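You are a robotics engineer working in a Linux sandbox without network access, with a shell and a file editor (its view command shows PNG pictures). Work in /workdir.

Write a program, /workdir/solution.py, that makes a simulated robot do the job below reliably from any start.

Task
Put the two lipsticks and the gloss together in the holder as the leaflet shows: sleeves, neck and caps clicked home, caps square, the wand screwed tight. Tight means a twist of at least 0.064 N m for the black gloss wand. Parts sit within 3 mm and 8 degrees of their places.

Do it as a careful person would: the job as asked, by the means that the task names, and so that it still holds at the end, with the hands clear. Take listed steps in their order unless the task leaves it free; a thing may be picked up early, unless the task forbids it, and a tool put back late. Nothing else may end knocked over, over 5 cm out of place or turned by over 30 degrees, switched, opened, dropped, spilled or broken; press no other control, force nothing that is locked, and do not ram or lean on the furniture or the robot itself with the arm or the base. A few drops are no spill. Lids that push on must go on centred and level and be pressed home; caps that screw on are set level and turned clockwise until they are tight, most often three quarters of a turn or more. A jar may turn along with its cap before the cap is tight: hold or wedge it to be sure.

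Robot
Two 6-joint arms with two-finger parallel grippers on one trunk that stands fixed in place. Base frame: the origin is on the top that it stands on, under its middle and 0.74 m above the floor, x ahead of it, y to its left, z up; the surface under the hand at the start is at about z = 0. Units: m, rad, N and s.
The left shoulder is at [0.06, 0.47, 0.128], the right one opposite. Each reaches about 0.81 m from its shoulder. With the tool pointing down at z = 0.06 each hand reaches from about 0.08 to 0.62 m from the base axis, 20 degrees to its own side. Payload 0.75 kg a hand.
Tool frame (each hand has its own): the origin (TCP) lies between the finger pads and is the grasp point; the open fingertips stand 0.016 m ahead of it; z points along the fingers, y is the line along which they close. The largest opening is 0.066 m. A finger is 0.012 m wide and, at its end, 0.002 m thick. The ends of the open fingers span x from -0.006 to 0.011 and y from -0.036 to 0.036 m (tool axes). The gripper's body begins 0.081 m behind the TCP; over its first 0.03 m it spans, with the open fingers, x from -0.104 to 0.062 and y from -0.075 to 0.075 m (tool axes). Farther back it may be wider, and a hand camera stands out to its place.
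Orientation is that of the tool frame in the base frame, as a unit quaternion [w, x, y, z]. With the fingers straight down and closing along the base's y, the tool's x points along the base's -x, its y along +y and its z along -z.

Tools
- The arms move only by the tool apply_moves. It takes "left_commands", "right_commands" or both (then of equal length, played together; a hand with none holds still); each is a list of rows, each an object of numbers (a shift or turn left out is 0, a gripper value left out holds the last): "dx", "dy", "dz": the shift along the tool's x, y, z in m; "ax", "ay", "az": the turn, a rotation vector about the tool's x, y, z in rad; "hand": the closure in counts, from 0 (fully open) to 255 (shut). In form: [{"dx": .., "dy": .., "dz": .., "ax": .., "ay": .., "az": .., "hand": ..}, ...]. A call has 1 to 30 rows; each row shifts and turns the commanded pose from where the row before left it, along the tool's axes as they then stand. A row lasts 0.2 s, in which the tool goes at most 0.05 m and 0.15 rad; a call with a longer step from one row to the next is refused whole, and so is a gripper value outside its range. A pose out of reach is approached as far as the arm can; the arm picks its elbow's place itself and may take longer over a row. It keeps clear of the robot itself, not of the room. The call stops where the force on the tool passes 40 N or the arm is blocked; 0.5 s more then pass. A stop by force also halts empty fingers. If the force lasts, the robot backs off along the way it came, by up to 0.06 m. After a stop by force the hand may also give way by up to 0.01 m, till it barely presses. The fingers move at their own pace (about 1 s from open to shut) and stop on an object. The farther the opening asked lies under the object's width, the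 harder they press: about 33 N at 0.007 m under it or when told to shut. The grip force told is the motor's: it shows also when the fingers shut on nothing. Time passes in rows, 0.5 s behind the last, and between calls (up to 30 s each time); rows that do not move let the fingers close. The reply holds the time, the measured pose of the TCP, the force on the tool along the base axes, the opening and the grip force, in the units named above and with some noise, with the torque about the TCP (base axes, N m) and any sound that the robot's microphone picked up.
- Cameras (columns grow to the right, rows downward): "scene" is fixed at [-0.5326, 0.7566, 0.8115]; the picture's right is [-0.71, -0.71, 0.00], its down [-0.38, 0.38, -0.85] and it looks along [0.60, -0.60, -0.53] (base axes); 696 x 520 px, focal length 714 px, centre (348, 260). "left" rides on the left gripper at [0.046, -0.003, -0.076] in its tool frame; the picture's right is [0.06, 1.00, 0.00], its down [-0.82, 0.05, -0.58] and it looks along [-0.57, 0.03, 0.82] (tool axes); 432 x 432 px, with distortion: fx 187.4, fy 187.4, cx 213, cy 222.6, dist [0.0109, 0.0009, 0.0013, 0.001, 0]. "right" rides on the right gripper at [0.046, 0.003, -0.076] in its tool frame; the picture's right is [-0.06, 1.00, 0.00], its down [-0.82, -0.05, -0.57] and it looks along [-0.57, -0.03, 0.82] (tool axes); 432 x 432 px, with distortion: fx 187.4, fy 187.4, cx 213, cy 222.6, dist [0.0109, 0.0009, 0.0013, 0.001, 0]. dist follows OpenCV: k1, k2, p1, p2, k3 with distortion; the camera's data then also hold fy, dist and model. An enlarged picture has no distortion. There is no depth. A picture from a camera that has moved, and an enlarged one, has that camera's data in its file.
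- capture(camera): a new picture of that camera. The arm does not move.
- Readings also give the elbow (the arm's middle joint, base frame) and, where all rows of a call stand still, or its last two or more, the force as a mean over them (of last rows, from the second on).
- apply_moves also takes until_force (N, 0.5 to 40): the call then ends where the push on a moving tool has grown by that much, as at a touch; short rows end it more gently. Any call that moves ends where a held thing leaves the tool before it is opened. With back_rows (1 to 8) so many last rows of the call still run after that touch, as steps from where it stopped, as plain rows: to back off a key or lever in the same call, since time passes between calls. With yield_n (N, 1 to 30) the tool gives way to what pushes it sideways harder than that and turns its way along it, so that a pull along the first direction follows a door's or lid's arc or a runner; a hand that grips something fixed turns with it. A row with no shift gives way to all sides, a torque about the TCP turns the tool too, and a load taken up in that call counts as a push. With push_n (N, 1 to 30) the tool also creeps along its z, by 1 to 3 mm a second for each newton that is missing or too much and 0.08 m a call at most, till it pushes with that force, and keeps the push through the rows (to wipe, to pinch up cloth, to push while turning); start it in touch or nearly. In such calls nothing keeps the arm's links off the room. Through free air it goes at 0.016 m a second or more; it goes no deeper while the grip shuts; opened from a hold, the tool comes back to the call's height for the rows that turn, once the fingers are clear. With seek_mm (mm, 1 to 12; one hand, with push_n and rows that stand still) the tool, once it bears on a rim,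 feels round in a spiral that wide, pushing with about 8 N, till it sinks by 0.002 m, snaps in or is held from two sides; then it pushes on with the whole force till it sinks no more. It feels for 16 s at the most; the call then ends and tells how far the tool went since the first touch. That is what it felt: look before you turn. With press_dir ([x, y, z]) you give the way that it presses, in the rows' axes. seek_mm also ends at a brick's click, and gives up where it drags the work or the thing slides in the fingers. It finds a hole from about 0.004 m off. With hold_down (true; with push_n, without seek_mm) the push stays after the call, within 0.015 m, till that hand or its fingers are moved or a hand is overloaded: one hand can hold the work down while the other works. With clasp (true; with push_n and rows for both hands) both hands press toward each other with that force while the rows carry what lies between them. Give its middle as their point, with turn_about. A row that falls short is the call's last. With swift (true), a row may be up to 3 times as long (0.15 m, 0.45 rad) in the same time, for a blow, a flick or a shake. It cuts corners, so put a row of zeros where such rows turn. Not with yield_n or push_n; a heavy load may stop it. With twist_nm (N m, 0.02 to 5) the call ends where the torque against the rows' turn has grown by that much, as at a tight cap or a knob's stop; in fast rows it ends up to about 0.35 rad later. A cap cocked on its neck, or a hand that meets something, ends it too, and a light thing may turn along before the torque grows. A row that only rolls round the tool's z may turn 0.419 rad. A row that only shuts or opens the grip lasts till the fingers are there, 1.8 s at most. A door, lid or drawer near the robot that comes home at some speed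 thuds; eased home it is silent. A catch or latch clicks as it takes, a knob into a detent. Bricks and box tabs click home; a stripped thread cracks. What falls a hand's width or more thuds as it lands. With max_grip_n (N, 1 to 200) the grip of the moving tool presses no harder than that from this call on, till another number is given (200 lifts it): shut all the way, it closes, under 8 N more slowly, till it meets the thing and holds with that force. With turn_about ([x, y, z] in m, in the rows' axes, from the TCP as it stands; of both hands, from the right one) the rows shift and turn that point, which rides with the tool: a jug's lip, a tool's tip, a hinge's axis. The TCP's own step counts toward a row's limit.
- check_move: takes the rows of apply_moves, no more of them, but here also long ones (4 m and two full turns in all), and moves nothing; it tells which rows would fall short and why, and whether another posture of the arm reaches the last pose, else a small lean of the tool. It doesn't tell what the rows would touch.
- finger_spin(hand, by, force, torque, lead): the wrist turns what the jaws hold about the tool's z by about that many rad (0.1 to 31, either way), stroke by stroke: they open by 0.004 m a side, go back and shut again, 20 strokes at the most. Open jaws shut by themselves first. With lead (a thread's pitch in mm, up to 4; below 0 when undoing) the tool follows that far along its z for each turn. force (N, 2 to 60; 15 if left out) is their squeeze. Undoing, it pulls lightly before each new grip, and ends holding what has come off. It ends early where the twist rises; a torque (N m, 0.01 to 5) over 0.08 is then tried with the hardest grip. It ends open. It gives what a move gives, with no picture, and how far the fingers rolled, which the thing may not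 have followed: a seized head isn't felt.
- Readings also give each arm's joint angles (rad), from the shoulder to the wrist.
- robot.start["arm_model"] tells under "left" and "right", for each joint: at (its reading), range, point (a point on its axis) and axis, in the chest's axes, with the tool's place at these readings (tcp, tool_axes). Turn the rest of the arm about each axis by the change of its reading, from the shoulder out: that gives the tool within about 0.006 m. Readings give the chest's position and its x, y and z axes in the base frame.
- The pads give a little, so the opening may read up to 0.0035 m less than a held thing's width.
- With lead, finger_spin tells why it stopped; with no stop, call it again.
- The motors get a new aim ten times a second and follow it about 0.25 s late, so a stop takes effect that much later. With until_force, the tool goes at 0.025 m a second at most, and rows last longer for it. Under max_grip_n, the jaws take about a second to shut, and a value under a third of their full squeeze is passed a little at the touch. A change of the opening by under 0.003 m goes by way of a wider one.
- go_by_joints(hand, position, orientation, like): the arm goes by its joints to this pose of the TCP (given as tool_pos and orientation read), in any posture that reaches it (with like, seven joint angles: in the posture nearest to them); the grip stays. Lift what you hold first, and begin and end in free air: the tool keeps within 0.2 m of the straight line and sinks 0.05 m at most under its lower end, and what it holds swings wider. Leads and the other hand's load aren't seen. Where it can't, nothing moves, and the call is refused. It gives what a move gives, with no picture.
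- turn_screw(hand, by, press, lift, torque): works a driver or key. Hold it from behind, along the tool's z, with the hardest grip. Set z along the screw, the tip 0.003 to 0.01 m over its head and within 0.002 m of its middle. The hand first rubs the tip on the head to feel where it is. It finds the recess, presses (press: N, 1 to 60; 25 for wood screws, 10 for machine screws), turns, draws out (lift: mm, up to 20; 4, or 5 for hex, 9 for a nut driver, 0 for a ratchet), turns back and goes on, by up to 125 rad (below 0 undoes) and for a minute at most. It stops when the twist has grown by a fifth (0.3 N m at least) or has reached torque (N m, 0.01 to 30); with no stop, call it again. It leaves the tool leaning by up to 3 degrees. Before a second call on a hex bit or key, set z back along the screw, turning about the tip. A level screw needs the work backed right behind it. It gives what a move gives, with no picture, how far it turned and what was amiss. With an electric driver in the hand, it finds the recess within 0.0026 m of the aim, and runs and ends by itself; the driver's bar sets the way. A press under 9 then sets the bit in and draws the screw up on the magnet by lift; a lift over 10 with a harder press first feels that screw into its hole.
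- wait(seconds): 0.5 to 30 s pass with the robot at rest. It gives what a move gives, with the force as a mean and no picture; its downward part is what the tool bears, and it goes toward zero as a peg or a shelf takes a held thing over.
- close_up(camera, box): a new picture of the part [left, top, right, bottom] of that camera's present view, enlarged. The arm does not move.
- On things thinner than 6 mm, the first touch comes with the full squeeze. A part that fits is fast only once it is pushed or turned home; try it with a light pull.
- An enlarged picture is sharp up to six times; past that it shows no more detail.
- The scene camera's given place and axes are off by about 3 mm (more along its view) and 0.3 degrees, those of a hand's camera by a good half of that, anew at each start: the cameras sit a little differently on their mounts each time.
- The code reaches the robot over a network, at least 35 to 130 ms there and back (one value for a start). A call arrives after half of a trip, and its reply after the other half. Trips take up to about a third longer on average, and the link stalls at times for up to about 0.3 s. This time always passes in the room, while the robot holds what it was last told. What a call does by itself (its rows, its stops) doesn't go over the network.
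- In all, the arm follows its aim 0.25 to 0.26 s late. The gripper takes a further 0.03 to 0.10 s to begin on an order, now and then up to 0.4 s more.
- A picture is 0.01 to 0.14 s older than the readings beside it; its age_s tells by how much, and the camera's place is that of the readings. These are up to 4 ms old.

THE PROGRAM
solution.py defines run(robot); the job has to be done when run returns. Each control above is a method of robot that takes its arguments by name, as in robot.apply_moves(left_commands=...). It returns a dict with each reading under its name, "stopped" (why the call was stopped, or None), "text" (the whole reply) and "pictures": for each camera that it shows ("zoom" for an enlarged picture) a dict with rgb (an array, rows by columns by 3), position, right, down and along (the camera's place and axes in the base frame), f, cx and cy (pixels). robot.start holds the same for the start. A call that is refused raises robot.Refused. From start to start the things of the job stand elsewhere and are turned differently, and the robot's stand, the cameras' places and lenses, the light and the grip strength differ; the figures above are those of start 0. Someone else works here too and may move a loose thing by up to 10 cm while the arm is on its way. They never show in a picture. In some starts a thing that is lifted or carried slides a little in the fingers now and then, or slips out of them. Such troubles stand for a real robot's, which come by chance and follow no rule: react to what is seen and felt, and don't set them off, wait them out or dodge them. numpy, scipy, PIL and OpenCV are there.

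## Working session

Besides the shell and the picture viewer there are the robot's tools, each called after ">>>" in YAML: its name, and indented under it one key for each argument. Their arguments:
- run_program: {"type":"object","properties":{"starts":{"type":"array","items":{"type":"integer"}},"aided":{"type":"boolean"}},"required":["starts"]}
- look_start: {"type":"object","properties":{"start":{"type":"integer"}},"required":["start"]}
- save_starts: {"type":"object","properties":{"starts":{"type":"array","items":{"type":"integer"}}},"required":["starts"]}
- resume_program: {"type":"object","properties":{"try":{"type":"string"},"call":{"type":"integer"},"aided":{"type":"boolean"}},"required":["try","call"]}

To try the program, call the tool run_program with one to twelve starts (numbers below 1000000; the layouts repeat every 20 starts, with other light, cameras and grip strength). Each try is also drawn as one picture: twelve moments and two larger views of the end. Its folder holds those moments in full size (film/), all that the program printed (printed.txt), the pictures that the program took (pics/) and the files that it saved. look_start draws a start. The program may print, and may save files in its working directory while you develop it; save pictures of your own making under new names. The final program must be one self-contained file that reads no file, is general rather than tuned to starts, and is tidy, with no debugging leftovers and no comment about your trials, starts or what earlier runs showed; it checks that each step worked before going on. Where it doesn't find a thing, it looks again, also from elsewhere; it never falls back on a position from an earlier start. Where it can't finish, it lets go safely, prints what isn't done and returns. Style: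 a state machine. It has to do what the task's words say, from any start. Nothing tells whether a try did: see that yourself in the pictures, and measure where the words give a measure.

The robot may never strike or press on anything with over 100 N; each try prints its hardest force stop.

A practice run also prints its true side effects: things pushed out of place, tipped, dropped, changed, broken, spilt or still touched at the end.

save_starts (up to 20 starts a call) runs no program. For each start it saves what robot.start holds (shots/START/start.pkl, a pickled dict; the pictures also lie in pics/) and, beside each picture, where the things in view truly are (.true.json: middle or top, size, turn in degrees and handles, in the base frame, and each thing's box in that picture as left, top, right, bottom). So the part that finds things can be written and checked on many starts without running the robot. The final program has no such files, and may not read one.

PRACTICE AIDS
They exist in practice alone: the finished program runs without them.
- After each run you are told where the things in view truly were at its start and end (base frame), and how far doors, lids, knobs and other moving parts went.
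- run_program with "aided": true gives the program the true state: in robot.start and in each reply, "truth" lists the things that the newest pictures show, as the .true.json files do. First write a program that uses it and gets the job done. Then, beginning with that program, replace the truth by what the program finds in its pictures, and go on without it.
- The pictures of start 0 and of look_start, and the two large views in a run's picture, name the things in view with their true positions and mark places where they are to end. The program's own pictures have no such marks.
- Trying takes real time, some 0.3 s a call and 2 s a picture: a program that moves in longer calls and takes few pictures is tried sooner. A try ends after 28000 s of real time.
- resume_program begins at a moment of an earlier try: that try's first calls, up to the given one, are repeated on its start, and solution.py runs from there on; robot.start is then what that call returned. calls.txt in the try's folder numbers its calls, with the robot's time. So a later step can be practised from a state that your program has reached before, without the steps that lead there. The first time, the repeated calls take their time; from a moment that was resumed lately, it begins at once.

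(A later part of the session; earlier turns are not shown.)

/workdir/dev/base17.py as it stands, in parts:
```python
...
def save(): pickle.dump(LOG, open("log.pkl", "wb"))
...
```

View /workdir/runs/060_start715/film.png

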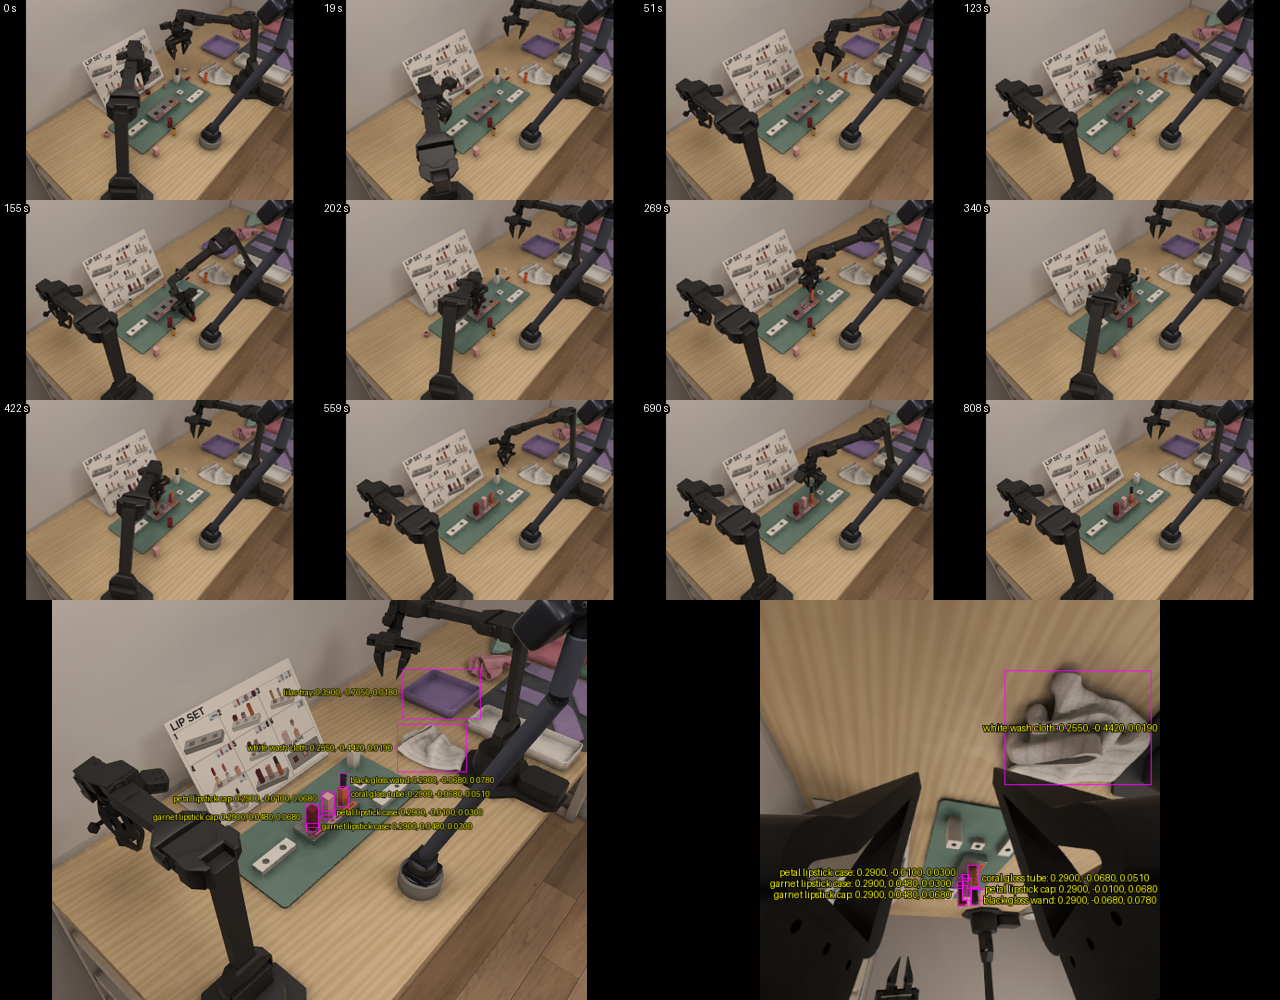

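```bash
cd /workdir; ls runs/060_start715 runs/060_start715/film; for r in runs/060_*; do echo == $r; cat $r/printed.txt; done; head -c 1500 runs/060_start715/calls.txt; echo; tail -n 12 runs/060_start715/calls.txt | cut -c1-250
```

```text
runs/060_start715:
calls.txt
film
film.png
pics
printed.txt
solution.py

runs/060_start715/film:
00_0s.png
01_19s.png
02_51s.png
03_123s.png
04_155s.png
05_202s.png
06_269s.png
07_340s.png
08_422s.png
09_559s.png
10_690s.png
11_808s.png
== runs/060_start715
The set is together.
== runs/060_start716
The set is together.
== runs/060_start717
The set is together.
== runs/060_start718
The set is together.
== runs/060_start719
The set is together.
== runs/060_start720
The set is together.
1 0.1 s capture
2 0.1 s capture
3 0.2 s capture
4 7.8 s apply_moves
5 7.8 s close_up
6 10.0 s apply_moves
7 10.1 s close_up
8 10.3 s close_up
9 10.5 s close_up
10 12.3 s apply_moves
11 12.3 s close_up
12 12.6 s close_up
13 12.8 s close_up
14 16.6 s apply_moves
15 16.7 s close_up
16 16.9 s close_up
17 17.2 s close_up
18 19.4 s apply_moves
19 19.4 s close_up
20 19.7 s close_up
21 19.9 s close_up
22 26.4 s apply_moves
23 26.4 s close_up
24 26.7 s close_up
25 27.0 s close_up
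26 34.0 s apply_moves
27 36.4 s apply_moves
28 36.4 s close_up
29 43.4 s apply_moves
30 44.5 s apply_moves
31 44.6 s close_up
32 44.8 s close_up
33 45.1 s close_up
34 47.0 s apply_moves
35 47.0 s close_up
36 47.3 s close_up
37 47.6 s close_up
38 51.3 s apply_moves
39 51.4 s close_up
40 51.7 s close_up
41 52.0 s close_up
42 54.7 s apply_moves
43 54.7 s close_up
44 55.0 s close_up
45 55.2 s close_up
46 62.1 s apply_moves
47 62.1 s close_up
48 62.5 s close_up
49 62.7 s close_up
50 99.3 s apply_moves
51 100.2 s apply_moves
52 100.3 s close_up
53 100.5 s close_up
54 104.8 s apply_moves
55 104.8 s close_up
56 105.1 s close_up
57 108.2 s apply_moves
58 109.7 s apply_moves
59 116.3 s apply_moves
60 117.8 s apply_moves
61 117.9 s close_up
62 118.2 s close_up
63 119.5 s apply_moves
64 121.6 s apply_moves
65 122.3 s apply_moves
66 123.1 s apply_moves
67 124.2 s apply_moves
68 125.4 s apply_moves
69 129.6 s apply_moves
70 129.7 s close_up
71 129.8 s close_up
72 130.0 s close_up
73 131.5 s apply_moves
74 132.2 s apply_mov
601 795.0 s apply_moves
602 795.7 s apply_moves
603 797.7 s apply_moves
604 799.5 s apply_moves
605 800.7 s apply_moves
606 802.0 s apply_moves
607 803.6 s apply_moves
608 803.6 s close_up
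609 803.9 s close_up
610 804.1 s close_up
611 808.3 s apply_moves
612 808.3 s close_up
```

>>> run_program:
  starts: [721,723,724,725,726,732]

```text
start 721: the program ran to its end; ended at 779 s after 576 calls; force stops 0; side effects: none; picture: runs/061_start721/film.png
truly, at the start (base frame, m): garnet lipstick case middle [0.384, -0.122, 0.02], turned 41.0 degrees; garnet lipstick bullet middle [0.398, 0.02, 0.026], turned 17.0 degrees; petal lipstick case middle [0.367, -0.074, 0.02], turned 85.0 degrees; petal lipstick bullet middle [0.131, -0.061, 0.018], turned 179.0 degrees; coral gloss tube middle [0.131, -0.28, 0.01], turned 12.0 degrees; gold twist sleeve middle [0.242, 0.225, 0.024], turned -130.0 degrees; garnet lipstick cap middle [0.439, 0.064, 0.026], turned 46.0 degrees; silver twist sleeve middle [0.145, -0.123, 0.008], turned -90.0 degrees; petal lipstick cap middle [0.221, 0.018, 0.034], turned -160.0 degrees; white wiper neck middle [0.321, -0.368, 0.011], turned 6.0 degrees; black gloss wand middle [0.38, -0.275, 0.06], turned 90.0 degrees; steel lipstick holder middle [0.29, -0.06, 0.019], turned -90.0 degrees; green work board middle [0.3, -0.06, 0.035], turned -90.0 degrees; lip set leaflet middle [0.565, -0.06, 0.133], turned -90.0 degrees; white wash cloth middle [0.255, -0.492, 0.019]
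truly, at the end (base frame, m): garnet lipstick case middle [0.29, -0.002, 0.03], turned -90.0 degrees; garnet lipstick bullet middle [0.29, -0.002, 0.07], turned 66.0 degrees; petal lipstick case middle [0.29, -0.06, 0.03], turned 0.0 degrees; coral gloss tube middle [0.29, -0.118, 0.051], turned -92.0 degrees; gold twist sleeve middle [0.29, -0.002, 0.048], turned -84.0 degrees; garnet lipstick cap middle [0.29, -0.002, 0.068], turned -180.0 degrees; petal lipstick cap middle [0.29, -0.06, 0.068], turned 90.0 degrees; black gloss wand middle [0.29, -0.118, 0.078], turned -33.0 degrees; white wash cloth middle [0.255, -0.492, 0.019]; lilac tray middle [0.39, -0.755, 0.018], turned -90.0 degrees
The set is together.

start 723: the program ran to its end; ended at 700 s after 548 calls; force stops 0; side effects: none; picture: runs/061_start723/film.png
truly, at the start (base frame, m): garnet lipstick case middle [0.167, 0.066, 0.016], turned 151.0 degrees; garnet lipstick bullet middle [0.397, -0.188, 0.026], turned -90.0 degrees; petal lipstick case middle [0.394, -0.012, 0.02], turned 147.0 degrees; petal lipstick bullet middle [0.15, 0.153, 0.006], turned 90.0 degrees; coral gloss tube middle [0.375, -0.316, 0.01], turned -179.0 degrees; gold twist sleeve middle [0.34, 0.214, 0.032], turned 8.0 degrees; garnet lipstick cap middle [0.243, 0.219, 0.034], turned -154.0 degrees; silver twist sleeve middle [0.443, -0.068, 0.024], turned 40.0 degrees; petal lipstick cap middle [0.129, 0.24, 0.026], turned 42.0 degrees; white wiper neck middle [0.206, 0.131, 0.019], turned 92.0 degrees; black gloss wand middle [0.38, -0.225, 0.06], turned 90.0 degrees; steel lipstick holder middle [0.29, -0.01, 0.019], turned -90.0 degrees; green work board middle [0.3, -0.01, 0.035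], turned -90.0 degrees; lip set leaflet middle [0.565, -0.01, 0.133], turned -90.0 degrees; white wash cloth middle [0.255, -0.442, 0.019]
truly, at the end (base frame, m): garnet lipstick case middle [0.29, 0.048, 0.03], turned -180.0 degrees; garnet lipstick bullet middle [0.29, 0.048, 0.07], turned 67.0 degrees; petal lipstick case middle [0.29, -0.01, 0.03], turned 0.0 degrees; coral gloss tube middle [0.29, -0.068, 0.051], turned 88.0 degrees; gold twist sleeve middle [0.29, 0.048, 0.048], turned 40.0 degrees; garnet lipstick cap middle [0.29, 0.048, 0.068], turned -89.0 degrees; petal lipstick cap middle [0.29, -0.01, 0.068], turned 90.0 degrees; white wiper neck middle [0.29, -0.068, 0.087], turned 18.0 degrees; black gloss wand middle [0.29, -0.068, 0.078], turned -26.0 degrees; white wash cloth middle [0.255, -0.442, 0.019]; lilac tray middle [0.39, -0.705, 0.018], turned -90.0 degrees
The set is together.

start 724: the program ran to its end; ended at 760 s after 568 calls; force stops 0; side effects: none; picture: runs/061_start724/film.png
truly, at the start (base frame, m): garnet lipstick case middle [0.188, -0.183, 0.02], turned -128.0 degrees; garnet lipstick bullet middle [0.322, -0.354, 0.018], turned -170.0 degrees; petal lipstick case middle [0.396, 0.235, 0.011], turned -9.0 degrees; petal lipstick bullet middle [0.371, -0.065, 0.026], turned -130.0 degrees; coral gloss tube middle [0.438, -0.043, 0.033], turned 136.0 degrees; gold twist sleeve middle [0.366, 0.027, 0.032], turned 17.0 degrees; garnet lipstick cap middle [0.036, 0.105, 0.026], turned 106.0 degrees; silver twist sleeve middle [0.148, 0.098, 0.024], turned 22.0 degrees; petal lipstick cap middle [0.356, -0.018, 0.034], turned 155.0 degrees; white wiper neck middle [0.146, 0.025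, 0.011], turned -112.0 degrees; black gloss wand middle [0.38, -0.275, 0.06], turned 90.0 degrees; steel lipstick holder middle [0.29, -0.06, 0.019], turned -90.0 degrees; green work board middle [0.3, -0.06, 0.035], turned -90.0 degrees; lip set leaflet middle [0.566, -0.064, 0.133], turned -90.0 degrees; white wash cloth middle [0.255, -0.492, 0.019]
truly, at the end (base frame, m): garnet lipstick case middle [0.29, -0.002, 0.03], turned 90.0 degrees; petal lipstick case middle [0.29, -0.06, 0.03], turned -90.0 degrees; petal lipstick bullet middle [0.29, -0.06, 0.07], turned 177.0 degrees; coral gloss tube middle [0.29, -0.118, 0.051], turned 88.0 degrees; gold twist sleeve middle [0.29, -0.002, 0.048], turned 58.0 degrees; garnet lipstick cap middle [0.29, -0.002, 0.068], turned 180.0 degrees; petal lipstick cap middle [0.29, -0.06, 0.068], turned 90.0 degrees; black gloss wand middle [0.29, -0.118, 0.078], turned -32.0 degrees; white wash cloth middle [0.255, -0.492, 0.019]; lilac tray middle [0.39, -0.755, 0.018], turned -90.0 degrees
The set is together.

start 725: the program ran to its end; ended at 684 s after 531 calls; force stops 0; side effects: none; picture: runs/061_start725/film.png
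truly, at the start (base frame, m): garnet lipstick case middle [0.16, 0.273, 0.012], turned 120.0 degrees; garnet lipstick bullet middle [0.345, -0.025, 0.026], turned -169.0 degrees; petal lipstick case middle [0.48, 0.248, 0.012], turned -12.0 degrees; petal lipstick bullet middle [0.27, -0.218, 0.026], turned -44.0 degrees; coral gloss tube middle [0.414, 0.102, 0.041], turned -47.0 degrees; gold twist sleeve middle [0.139, -0.034, 0.024], turned -171.0 degrees; garnet lipstick cap middle [0.262, 0.299, 0.011], turned 15.0 degrees; silver twist sleeve middle [0.188, 0.103, 0.032], turned -110.0 degrees; petal lipstick cap middle [0.21, 0.034, 0.034], turned -90.0 degrees; white wiper neck middle [0.441, -0.11, 0.011], turned -128.0 degrees; black gloss wand middle [0.38, -0.225, 0.06], turned 90.0 degrees; steel lipstick holder middle [0.29, -0.01, 0.019], turned -90.0 degrees; green work board middle [0.3, -0.01, 0.035], turned -90.0 degrees; lip set leaflet middle [0.565, -0.01, 0.133], turned -90.0 degrees
truly, at the end (base frame, m): garnet lipstick case middle [0.291, 0.047, 0.03], turned 180.0 degrees; petal lipstick case middle [0.29, -0.01, 0.03], turned 90.0 degrees; coral gloss tube middle [0.29, -0.068, 0.051], turned 178.0 degrees; garnet lipstick cap middle [0.291, 0.047, 0.068], turned -179.0 degrees; petal lipstick cap middle [0.29, -0.01, 0.068], turned 180.0 degrees; black gloss wand middle [0.29, -0.068, 0.078], turned -40.0 degrees; white wash cloth middle [0.255, -0.442, 0.019]
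The set is together.

start 726: the program ran to its end; ended at 767 s after 572 calls; force stops 0; side effects: none; picture: runs/061_start726/film.png
truly, at the start (base frame, m): garnet lipstick case middle [0.136, 0.241, 0.012], turned 149.0 degrees; garnet lipstick bullet middle [0.221, -0.073, 0.026], turned 5.0 degrees; petal lipstick case middle [0.257, 0.251, 0.02], turned 151.0 degrees; petal lipstick bullet middle [0.201, -0.217, 0.026], turned 14.0 degrees; coral gloss tube middle [0.389, -0.135, 0.041], turned -56.0 degrees; gold twist sleeve middle [0.151, 0.153, 0.024], turned -82.0 degrees; garnet lipstick cap middle [0.381, -0.095, 0.034], turned -62.0 degrees; silver twist sleeve middle [0.194, 0.038, 0.032], turned 160.0 degrees; petal lipstick cap middle [0.109, 0.191, 0.026], turned 15.0 degrees; white wiper neck middle [0.455, -0.216, 0.008], turned 59.0 degrees; black gloss wand middle [0.38, -0.225, 0.06], turned 90.0 degrees; steel lipstick holder middle [0.29, -0.01, 0.019], turned -90.0 degrees; green work board middle [0.3, -0.01, 0.035], turned -90.0 degrees; lip set leaflet middle [0.536, 0.007, 0.133], turned -89.0 degrees; white wash cloth middle [0.255, -0.442, 0.019]
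truly, at the end (base frame, m): garnet lipstick case middle [0.29, 0.048, 0.03], turned 180.0 degrees; petal lipstick case middle [0.29, -0.01, 0.03], turned -90.0 degrees; coral gloss tube middle [0.29, -0.068, 0.051], turned -92.0 degrees; garnet lipstick cap middle [0.29, 0.048, 0.068], turned 0.0 degrees; petal lipstick cap middle [0.29, -0.01, 0.068], turned 90.0 degrees; black gloss wand middle [0.29, -0.068, 0.078], turned -20.0 degrees; white wash cloth middle [0.255, -0.442, 0.019]; lilac tray middle [0.39, -0.705, 0.018], turned -90.0 degrees; lip set leaflet middle [0.536, 0.007, 0.133], turned -89.0 degrees
The set is together.

start 732: the program ran to its end; ended at 753 s after 545 calls; force stops 0; side effects: none; picture: runs/061_start732/film.png
truly, at the start (base frame, m): garnet lipstick case middle [0.161, -0.11, 0.011], turned -66.0 degrees; garnet lipstick bullet middle [0.362, -0.08, 0.026], turned -10.0 degrees; petal lipstick case middle [0.374, -0.008, 0.02], turned -29.0 degrees; petal lipstick bullet middle [0.187, 0.07, 0.026], turned -175.0 degrees; coral gloss tube middle [0.152, -0.223, 0.033], turned -18.0 degrees; gold twist sleeve middle [0.281, 0.272, 0.024], turned -74.0 degrees; garnet lipstick cap middle [0.207, 0.033, 0.034], turned -151.0 degrees; silver twist sleeve middle [0.152, -0.06, 0.008], turned 90.0 degrees; petal lipstick cap middle [0.406, 0.158, 0.034], turned -127.0 degrees; white wiper neck middle [0.126, -0.12, 0.011], turned -114.0 degrees; black gloss wand middle [0.38, -0.225, 0.06], turned 90.0 degrees; steel lipstick holder middle [0.29, -0.01, 0.019], turned -90.0 degrees; green work board middle [0.3, -0.01, 0.035], turned -90.0 degrees; lip set leaflet middle [0.543, -0.046, 0.133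], turned -93.0 degrees; white wash cloth middle [0.255, -0.442, 0.019]
truly, at the end (base frame, m): garnet lipstick case middle [0.29, 0.048, 0.03], turned 180.0 degrees; garnet lipstick bullet middle [0.29, 0.048, 0.07], turned -44.0 degrees; petal lipstick case middle [0.29, -0.01, 0.03], turned -90.0 degrees; coral gloss tube middle [0.29, -0.068, 0.051], turned -92.0 degrees; gold twist sleeve middle [0.29, 0.048, 0.048], turned -45.0 degrees; garnet lipstick cap middle [0.29, 0.048, 0.068], turned -90.0 degrees; petal lipstick cap middle [0.29, -0.01, 0.068], turned -90.0 degrees; white wiper neck middle [0.29, -0.068, 0.087], turned 89.0 degrees; black gloss wand middle [0.29, -0.068, 0.078], turned -23.0 degrees; white wash cloth middle [0.255, -0.442, 0.019]; lip set leaflet middle [0.543, -0.046, 0.133], turned -93.0 degrees
The set is together.
```

```bash
cd /workdir; ls runs/060_start715/pics | tail -12; cat > dev/ends.py <<'EOF'
import sys, glob
from PIL import Image, ImageDraw
runs = sorted(r for a in sys.argv[2:] for r in glob.glob(f'/workdir/runs/{a}_*'))
W = 300
sheet = Image.new('RGB', (W * 6, W * ((len(runs) * 2 + 5) // 6)))
for k, r in enumerate(runs):
    pics = sorted(glob.glob(r + '/pics/*.png') + glob.glob(r + '/pics/*.jpg'))
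    for j, p in enumerate(pics[-3:-1]):
        im = Image.open(p).convert('RGB').resize((W, W))
        ImageDraw.Draw(im).text((4, 4), r.split('/')[-1], fill=(255, 255, 0))
        n = 2 * k + j
        sheet.paste(im, (n % 6 * W, n // 6 * W))
sheet.save(sys.argv[1])
EOF
python3 dev/ends.py /tmp/ends1.png 060 061
```

```text
563_zoom.json
563_zoom.png
564_zoom.json
564_zoom.png
651_zoom.json
651_zoom.png
652_zoom.json
652_zoom.png
653_zoom.json
653_zoom.png
656_zoom.json
656_zoom.png
```

View /tmp/ends1.png

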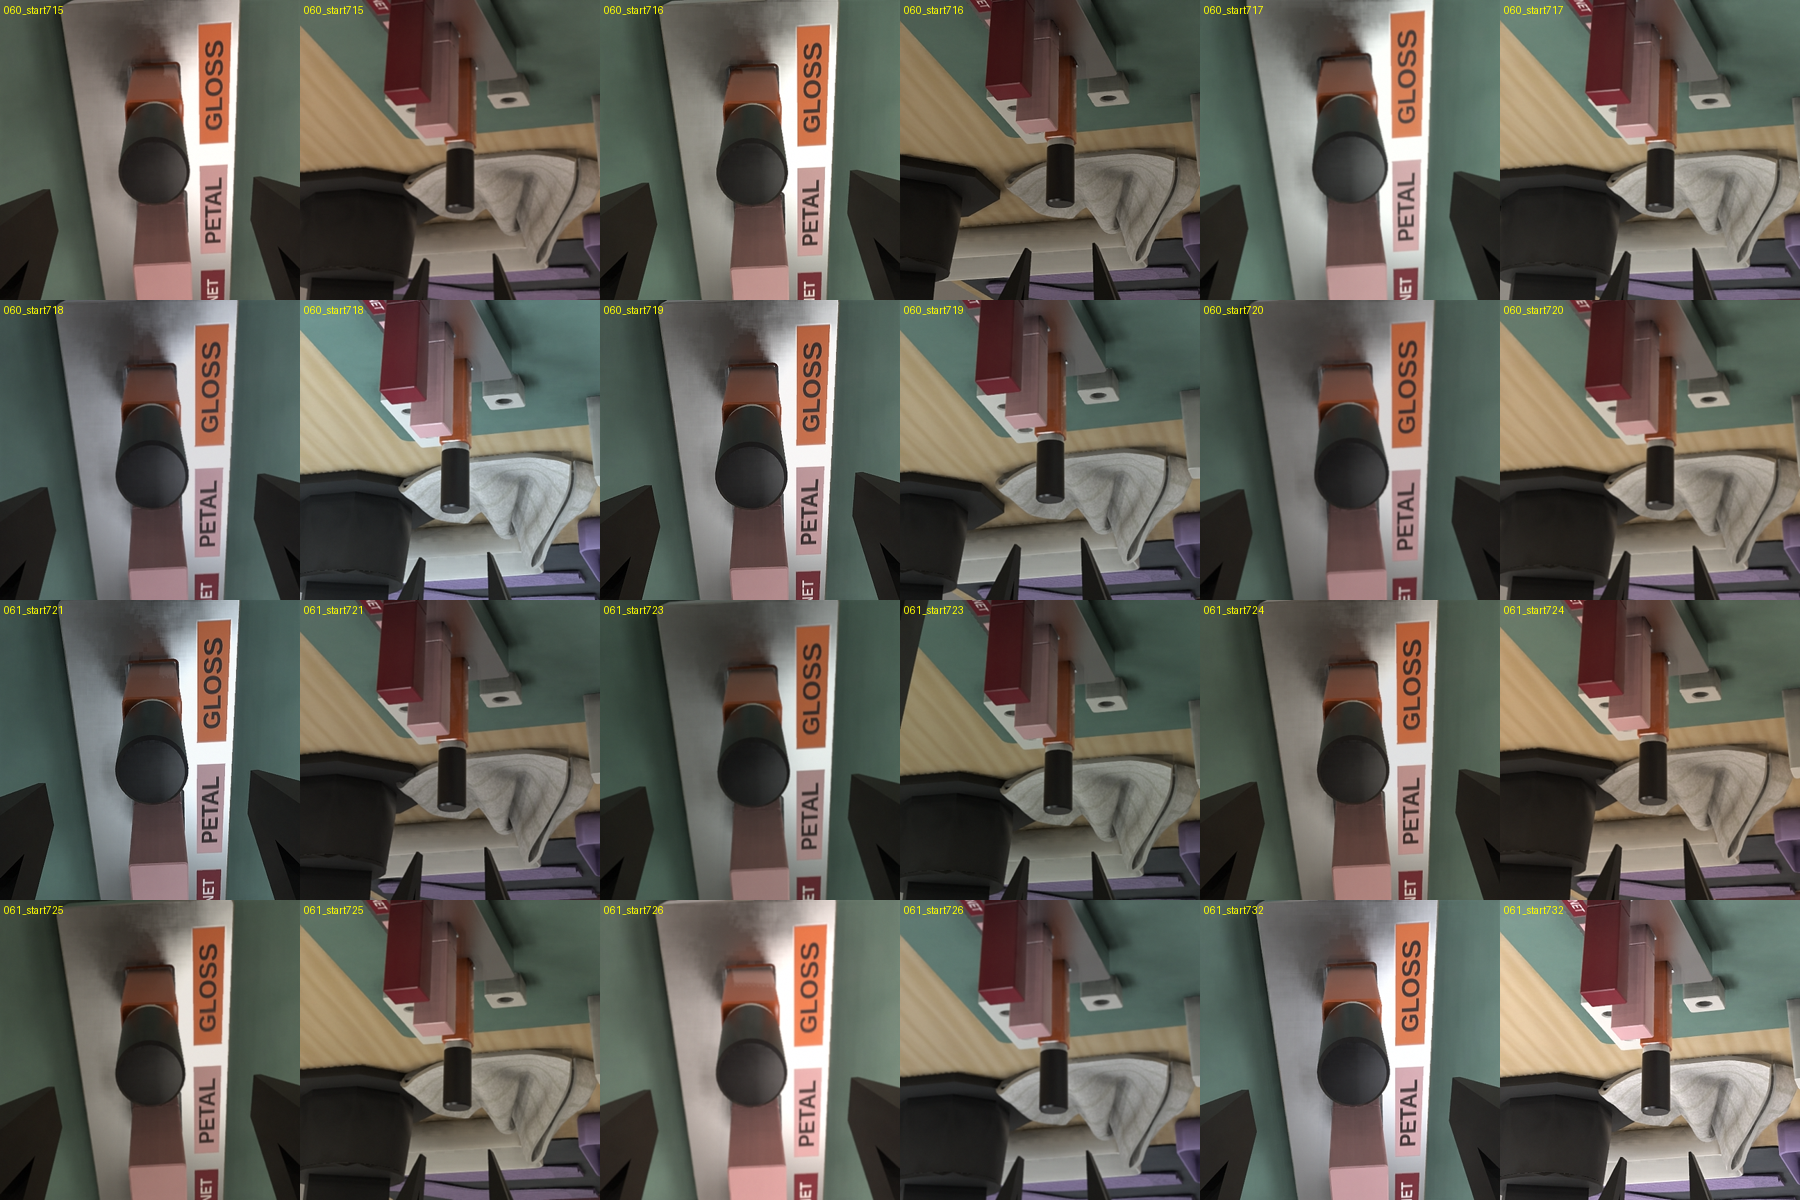

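```bash
cd /workdir; for r in runs/060_* runs/061_*; do echo "$r $(ls $r/pics | wc -l) $(grep -c . $r/printed.txt)"; done; grep -v -E "apply_moves$|close_up$|capture$" runs/06[01]_*/calls.txt | head -20
```

```text
runs/060_start715 342 1
runs/060_start716 360 1
runs/060_start717 276 1
runs/060_start718 352 1
runs/060_start719 302 1
runs/060_start720 338 1
runs/061_start721 358 1
runs/061_start723 308 1
runs/061_start724 358 1
runs/061_start725 290 1
runs/061_start726 362 1
runs/061_start732 312 1
```

>>> run_program:
  starts: [702,707,708,709,710,711]

```text
start 702: the program ran to its end; ended at 608 s after 495 calls; force stops 0; side effects: none; picture: runs/062_start702/film.png
truly, at the start (base frame, m): garnet lipstick case middle [0.372, 0.2, 0.02], turned 31.0 degrees; garnet lipstick bullet middle [0.37, -0.122, 0.026], turned 139.0 degrees; petal lipstick case middle [0.127, -0.021, 0.012], turned -28.0 degrees; petal lipstick bullet middle [0.153, 0.103, 0.018], turned -139.0 degrees; coral gloss tube middle [0.438, -0.183, 0.033], turned -152.0 degrees; gold twist sleeve middle [0.386, 0.028, 0.032], turned 132.0 degrees; garnet lipstick cap middle [0.353, 0.107, 0.034], turned 89.0 degrees; silver twist sleeve middle [0.161, 0.231, 0.024], turned -112.0 degrees; petal lipstick cap middle [0.32, 0.252, 0.034], turned 81.0 degrees; white wiper neck middle [0.173, -0.062, 0.011], turned -179.0 degrees; black gloss wand middle [0.38, -0.225, 0.06], turned 90.0 degrees; steel lipstick holder middle [0.29, -0.01, 0.019], turned -90.0 degrees; green work board middle [0.3, -0.01, 0.035], turned -90.0 degrees; lip set leaflet middle [0.565, -0.01, 0.133], turned -90.0 degrees; white wash cloth middle [0.255, -0.442, 0.019]
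truly, at the end (base frame, m): garnet lipstick case middle [0.29, 0.048, 0.03], turned 90.0 degrees; garnet lipstick bullet middle [0.29, 0.048, 0.07], turned 107.0 degrees; petal lipstick case middle [0.29, -0.01, 0.03], turned 0.0 degrees; coral gloss tube middle [0.29, -0.068, 0.051], turned 88.0 degrees; gold twist sleeve middle [0.29, 0.048, 0.048], turned -179.0 degrees; garnet lipstick cap middle [0.29, 0.048, 0.068], turned -180.0 degrees; silver twist sleeve middle [0.29, -0.01, 0.048], turned -57.0 degrees; petal lipstick cap middle [0.29, -0.01, 0.068], turned 90.0 degrees; white wiper neck middle [0.29, -0.068, 0.087], turned 53.0 degrees; black gloss wand middle [0.29, -0.068, 0.078], turned -23.0 degrees; white wash cloth middle [0.255, -0.442, 0.019]
The set is together.

start 707: the program ran to its end; ended at 828 s after 625 calls; force stops 0; side effects: none; picture: runs/062_start707/film.png
truly, at the start (base frame, m): garnet lipstick case middle [0.058, 0.113, 0.012], turned 101.0 degrees; garnet lipstick bullet middle [0.413, -0.034, 0.026], turned 68.0 degrees; petal lipstick case middle [0.208, 0.284, 0.011], turned -30.0 degrees; petal lipstick bullet middle [0.336, -0.129, 0.026], turned 134.0 degrees; coral gloss tube middle [0.376, -0.057, 0.041], turned -11.0 degrees; gold twist sleeve middle [0.122, 0.081, 0.024], turned -146.0 degrees; garnet lipstick cap middle [0.134, -0.06, 0.011], turned 91.0 degrees; silver twist sleeve middle [0.223, -0.112, 0.032], turned 9.0 degrees; petal lipstick cap middle [0.188, 0.179, 0.034], turned 160.0 degrees; white wiper neck middle [0.404, 0.014, 0.019], turned 113.0 degrees; black gloss wand middle [0.38, -0.225, 0.06], turned 90.0 degrees; steel lipstick holder middle [0.29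, -0.01, 0.019], turned -90.0 degrees; green work board middle [0.3, -0.01, 0.035], turned -90.0 degrees; lip set leaflet middle [0.543, -0.011, 0.133], turned -87.0 degrees; white wash cloth middle [0.255, -0.442, 0.019]
truly, at the end (base frame, m): garnet lipstick case middle [0.29, 0.048, 0.03], turned -90.0 degrees; petal lipstick case middle [0.29, -0.01, 0.03], turned 0.0 degrees; petal lipstick bullet middle [0.29, -0.01, 0.07], turned 87.0 degrees; coral gloss tube middle [0.29, -0.068, 0.051], turned -92.0 degrees; garnet lipstick cap middle [0.29, 0.048, 0.068], turned 180.0 degrees; petal lipstick cap middle [0.29, -0.01, 0.068], turned -90.0 degrees; black gloss wand middle [0.29, -0.068, 0.078], turned -32.0 degrees; white wash cloth middle [0.255, -0.442, 0.019]
The set is together.

start 708: the program ran to its end; ended at 738 s after 575 calls; force stops 0; side effects: none; picture: runs/062_start708/film.png
truly, at the start (base frame, m): garnet lipstick case middle [0.26, 0.247, 0.02], turned 140.0 degrees; garnet lipstick bullet middle [0.481, -0.023, 0.018], turned 65.0 degrees; petal lipstick case middle [0.399, 0.196, 0.02], turned -55.0 degrees; petal lipstick bullet middle [0.439, -0.297, 0.018], turned 10.0 degrees; coral gloss tube middle [0.272, 0.08, 0.041], turned 8.0 degrees; gold twist sleeve middle [0.219, 0.133, 0.024], turned 55.0 degrees; garnet lipstick cap middle [0.422, 0.056, 0.034], turned -90.0 degrees; silver twist sleeve middle [0.177, -0.028, 0.024], turned 155.0 degrees; petal lipstick cap middle [0.312, 0.179, 0.034], turned 136.0 degrees; white wiper neck middle [0.303, -0.242, 0.019], turned 173.0 degrees; black gloss wand middle [0.43, -0.225, 0.06], turned 90.0 degrees; steel lipstick holder middle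 [0.34, -0.01, 0.019], turned -90.0 degrees; green work board middle [0.35, -0.01, 0.035], turned -90.0 degrees; lip set leaflet middle [0.614, -0.032, 0.133], turned -91.0 degrees
truly, at the end (base frame, m): garnet lipstick case middle [0.34, 0.048, 0.03], turned 180.0 degrees; garnet lipstick bullet middle [0.34, 0.049, 0.07], turned 24.0 degrees; petal lipstick case middle [0.34, -0.01, 0.03], turned 0.0 degrees; coral gloss tube middle [0.34, -0.068, 0.051], turned 88.0 degrees; gold twist sleeve middle [0.34, 0.048, 0.048], turned 111.0 degrees; garnet lipstick cap middle [0.34, 0.048, 0.068], turned 0.0 degrees; petal lipstick cap middle [0.34, -0.01, 0.068], turned -179.0 degrees; black gloss wand middle [0.34, -0.068, 0.078], turned -30.0 degrees; white wash cloth middle [0.305, -0.442, 0.019]; lip set leaflet middle [0.614, -0.032, 0.133], turned -91.0 degrees
The set is together.

start 709: the program ran to its end; ended at 764 s after 572 calls; force stops 0; side effects: none; picture: runs/062_start709/film.png
truly, at the start (base frame, m): garnet lipstick case middle [0.188, 0.07, 0.02], turned -36.0 degrees; garnet lipstick bullet middle [0.444, 0.023, 0.018], turned 106.0 degrees; petal lipstick case middle [0.383, -0.012, 0.02], turned -32.0 degrees; petal lipstick bullet middle [0.381, -0.084, 0.026], turned 132.0 degrees; coral gloss tube middle [0.365, -0.273, 0.041], turned 158.0 degrees; gold twist sleeve middle [0.416, 0.268, 0.024], turned 42.0 degrees; garnet lipstick cap middle [0.396, 0.107, 0.034], turned -46.0 degrees; silver twist sleeve middle [0.407, 0.048, 0.032], turned -87.0 degrees; petal lipstick cap middle [0.191, 0.121, 0.034], turned 122.0 degrees; white wiper neck middle [0.436, -0.017, 0.011], turned -164.0 degrees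; black gloss wand middle [0.38, -0.225, 0.06], turned 90.0 degrees; steel lipstick holder middle [0.29, -0.01, 0.019], turned -90.0 degrees; green work board middle [0.3, -0.01, 0.035], turned -90.0 degrees; lip set leaflet middle [0.565, -0.01, 0.133], turned -90.0 degrees; white wash cloth middle [0.255, -0.442, 0.019]
truly, at the end (base frame, m): garnet lipstick case middle [0.29, 0.048, 0.03], turned 90.0 degrees; garnet lipstick bullet middle [0.29, 0.048, 0.07], turned 141.0 degrees; petal lipstick case middle [0.29, -0.01, 0.03], turned -90.0 degrees; petal lipstick bullet middle [0.29, -0.01, 0.07], turned 99.0 degrees; coral gloss tube middle [0.29, -0.068, 0.051], turned 88.0 degrees; gold twist sleeve middle [0.29, 0.048, 0.048], turned 63.0 degrees; garnet lipstick cap middle [0.29, 0.048, 0.068], turned 0.0 degrees; silver twist sleeve middle [0.29, -0.01, 0.048], turned -50.0 degrees; petal lipstick cap middle [0.29, -0.01, 0.068], turned -180.0 degrees; white wiper neck middle [0.29, -0.068, 0.087], turned 154.0 degrees; black gloss wand middle [0.29, -0.068, 0.078], turned -22.0 degrees; white wash cloth middle [0.255, -0.442, 0.019]
The set is together.

start 710: the program ran to its end; ended at 600 s after 507 calls; force stops 0; side effects: none; picture: runs/062_start710/film.png
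truly, at the start (base frame, m): garnet lipstick case middle [0.472, 0.279, 0.012], turned -175.0 degrees; garnet lipstick bullet middle [0.482, -0.048, 0.018], turned 113.0 degrees; petal lipstick case middle [0.339, 0.302, 0.012], turned 52.0 degrees; petal lipstick bullet middle [0.192, -0.186, 0.018], turned -33.0 degrees; coral gloss tube middle [0.486, -0.253, 0.033], turned 106.0 degrees; gold twist sleeve middle [0.415, -0.038, 0.032], turned 28.0 degrees; garnet lipstick cap middle [0.261, -0.075, 0.034], turned 99.0 degrees; silver twist sleeve middle [0.482, 0.181, 0.024], turned 74.0 degrees; petal lipstick cap middle [0.214, 0.219, 0.026], turned -69.0 degrees; white wiper neck middle [0.491, -0.146, 0.011], turned -144.0 degrees; black gloss wand middle [0.43, -0.225, 0.06], turned 90.0 degrees; steel lipstick holder middle [0.34, -0.01, 0.019], turned -90.0 degrees; green work board middle [0.35, -0.01, 0.035], turned -90.0 degrees; lip set leaflet middle [0.615, -0.01, 0.133], turned -90.0 degrees; white wash cloth middle [0.305, -0.442, 0.019]
truly, at the end (base frame, m): garnet lipstick case middle [0.34, 0.048, 0.03], turned 180.0 degrees; petal lipstick case middle [0.34, -0.01, 0.03], turned 90.0 degrees; coral gloss tube middle [0.34, -0.068, 0.051], turned 88.0 degrees; gold twist sleeve middle [0.34, 0.048, 0.048], turned 11.0 degrees; garnet lipstick cap middle [0.34, 0.048, 0.068], turned -180.0 degrees; silver twist sleeve middle [0.34, -0.01, 0.048], turned 115.0 degrees; petal lipstick cap middle [0.34, -0.01, 0.068], turned 0.0 degrees; black gloss wand middle [0.34, -0.068, 0.078], turned -12.0 degrees; white wash cloth middle [0.305, -0.442, 0.019]; lilac tray middle [0.44, -0.705, 0.018], turned -90.0 degrees
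The set is together.

start 711: the program ran to its end; ended at 718 s after 596 calls; force stops 0; side effects: none; picture: runs/062_start711/film.png
truly, at the start (base frame, m): garnet lipstick case middle [0.304, 0.147, 0.02], turned 122.0 degrees; garnet lipstick bullet middle [0.267, -0.002, 0.026], turned 125.0 degrees; petal lipstick case middle [0.13, -0.053, 0.012], turned 163.0 degrees; petal lipstick bullet middle [0.284, 0.036, 0.026], turned -163.0 degrees; coral gloss tube middle [0.499, -0.345, 0.033], turned -154.0 degrees; gold twist sleeve middle [0.468, 0.008, 0.032], turned 39.0 degrees; garnet lipstick cap middle [0.467, 0.227, 0.026], turned 133.0 degrees; silver twist sleeve middle [0.337, 0.237, 0.024], turned -149.0 degrees; petal lipstick cap middle [0.299, 0.076, 0.034], turned -136.0 degrees; white wiper neck middle [0.217, -0.126, 0.011], turned -152.0 degrees; black gloss wand middle [0.43, -0.275, 0.06], turned 90.0 degrees; steel lipstick holder middle [0.34, -0.06, 0.019], turned -90.0 degrees; green work board middle [0.35, -0.06, 0.035], turned -90.0 degrees; lip set leaflet middle [0.598, 0.043, 0.133], turned -91.0 degrees; white wash cloth middle [0.305, -0.492, 0.019]
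truly, at the end (base frame, m): garnet lipstick case middle [0.34, -0.002, 0.03], turned -180.0 degrees; garnet lipstick bullet middle [0.34, -0.002, 0.07], turned 70.0 degrees; petal lipstick case middle [0.34, -0.06, 0.03], turned 90.0 degrees; petal lipstick bullet middle [0.34, -0.06, 0.07], turned 145.0 degrees; coral gloss tube middle [0.34, -0.118, 0.051], turned 179.0 degrees; gold twist sleeve middle [0.34, -0.002, 0.048], turned 79.0 degrees; garnet lipstick cap middle [0.34, -0.002, 0.068], turned 180.0 degrees; silver twist sleeve middle [0.34, -0.06, 0.048], turned 41.0 degrees; petal lipstick cap middle [0.34, -0.06, 0.068], turned 179.0 degrees; black gloss wand middle [0.34, -0.118, 0.078], turned -4.0 degrees; white wash cloth middle [0.305, -0.492, 0.019]; lilac tray middle [0.44, -0.755, 0.018], turned -90.0 degrees; lip set leaflet middle [0.598, 0.043, 0.133], turned -91.0 degrees
The set is together.
```

```bash
cd /workdir; ls runs | tail -7; md5sum solution.py runs/060_start715/solution.py runs/061_start721/solution.py runs/062_start711/solution.py; cat runs/062_*/printed.txt; python3 dev/ends.py /tmp/ends2.png 062 && echo sheet ok
```

```text
061_start732
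062_start702
062_start707
062_start708
062_start709
062_start710
062_start711
f5b462896d1789e21860be2770898e21  solution.py
f5b462896d1789e21860be2770898e21  runs/060_start715/solution.py
f5b462896d1789e21860be2770898e21  runs/061_start721/solution.py
f5b462896d1789e21860be2770898e21  runs/062_start711/solution.py
The set is together.
The set is together.
The set is together.
The set is together.
The set is together.
The set is together.
sheet ok
```

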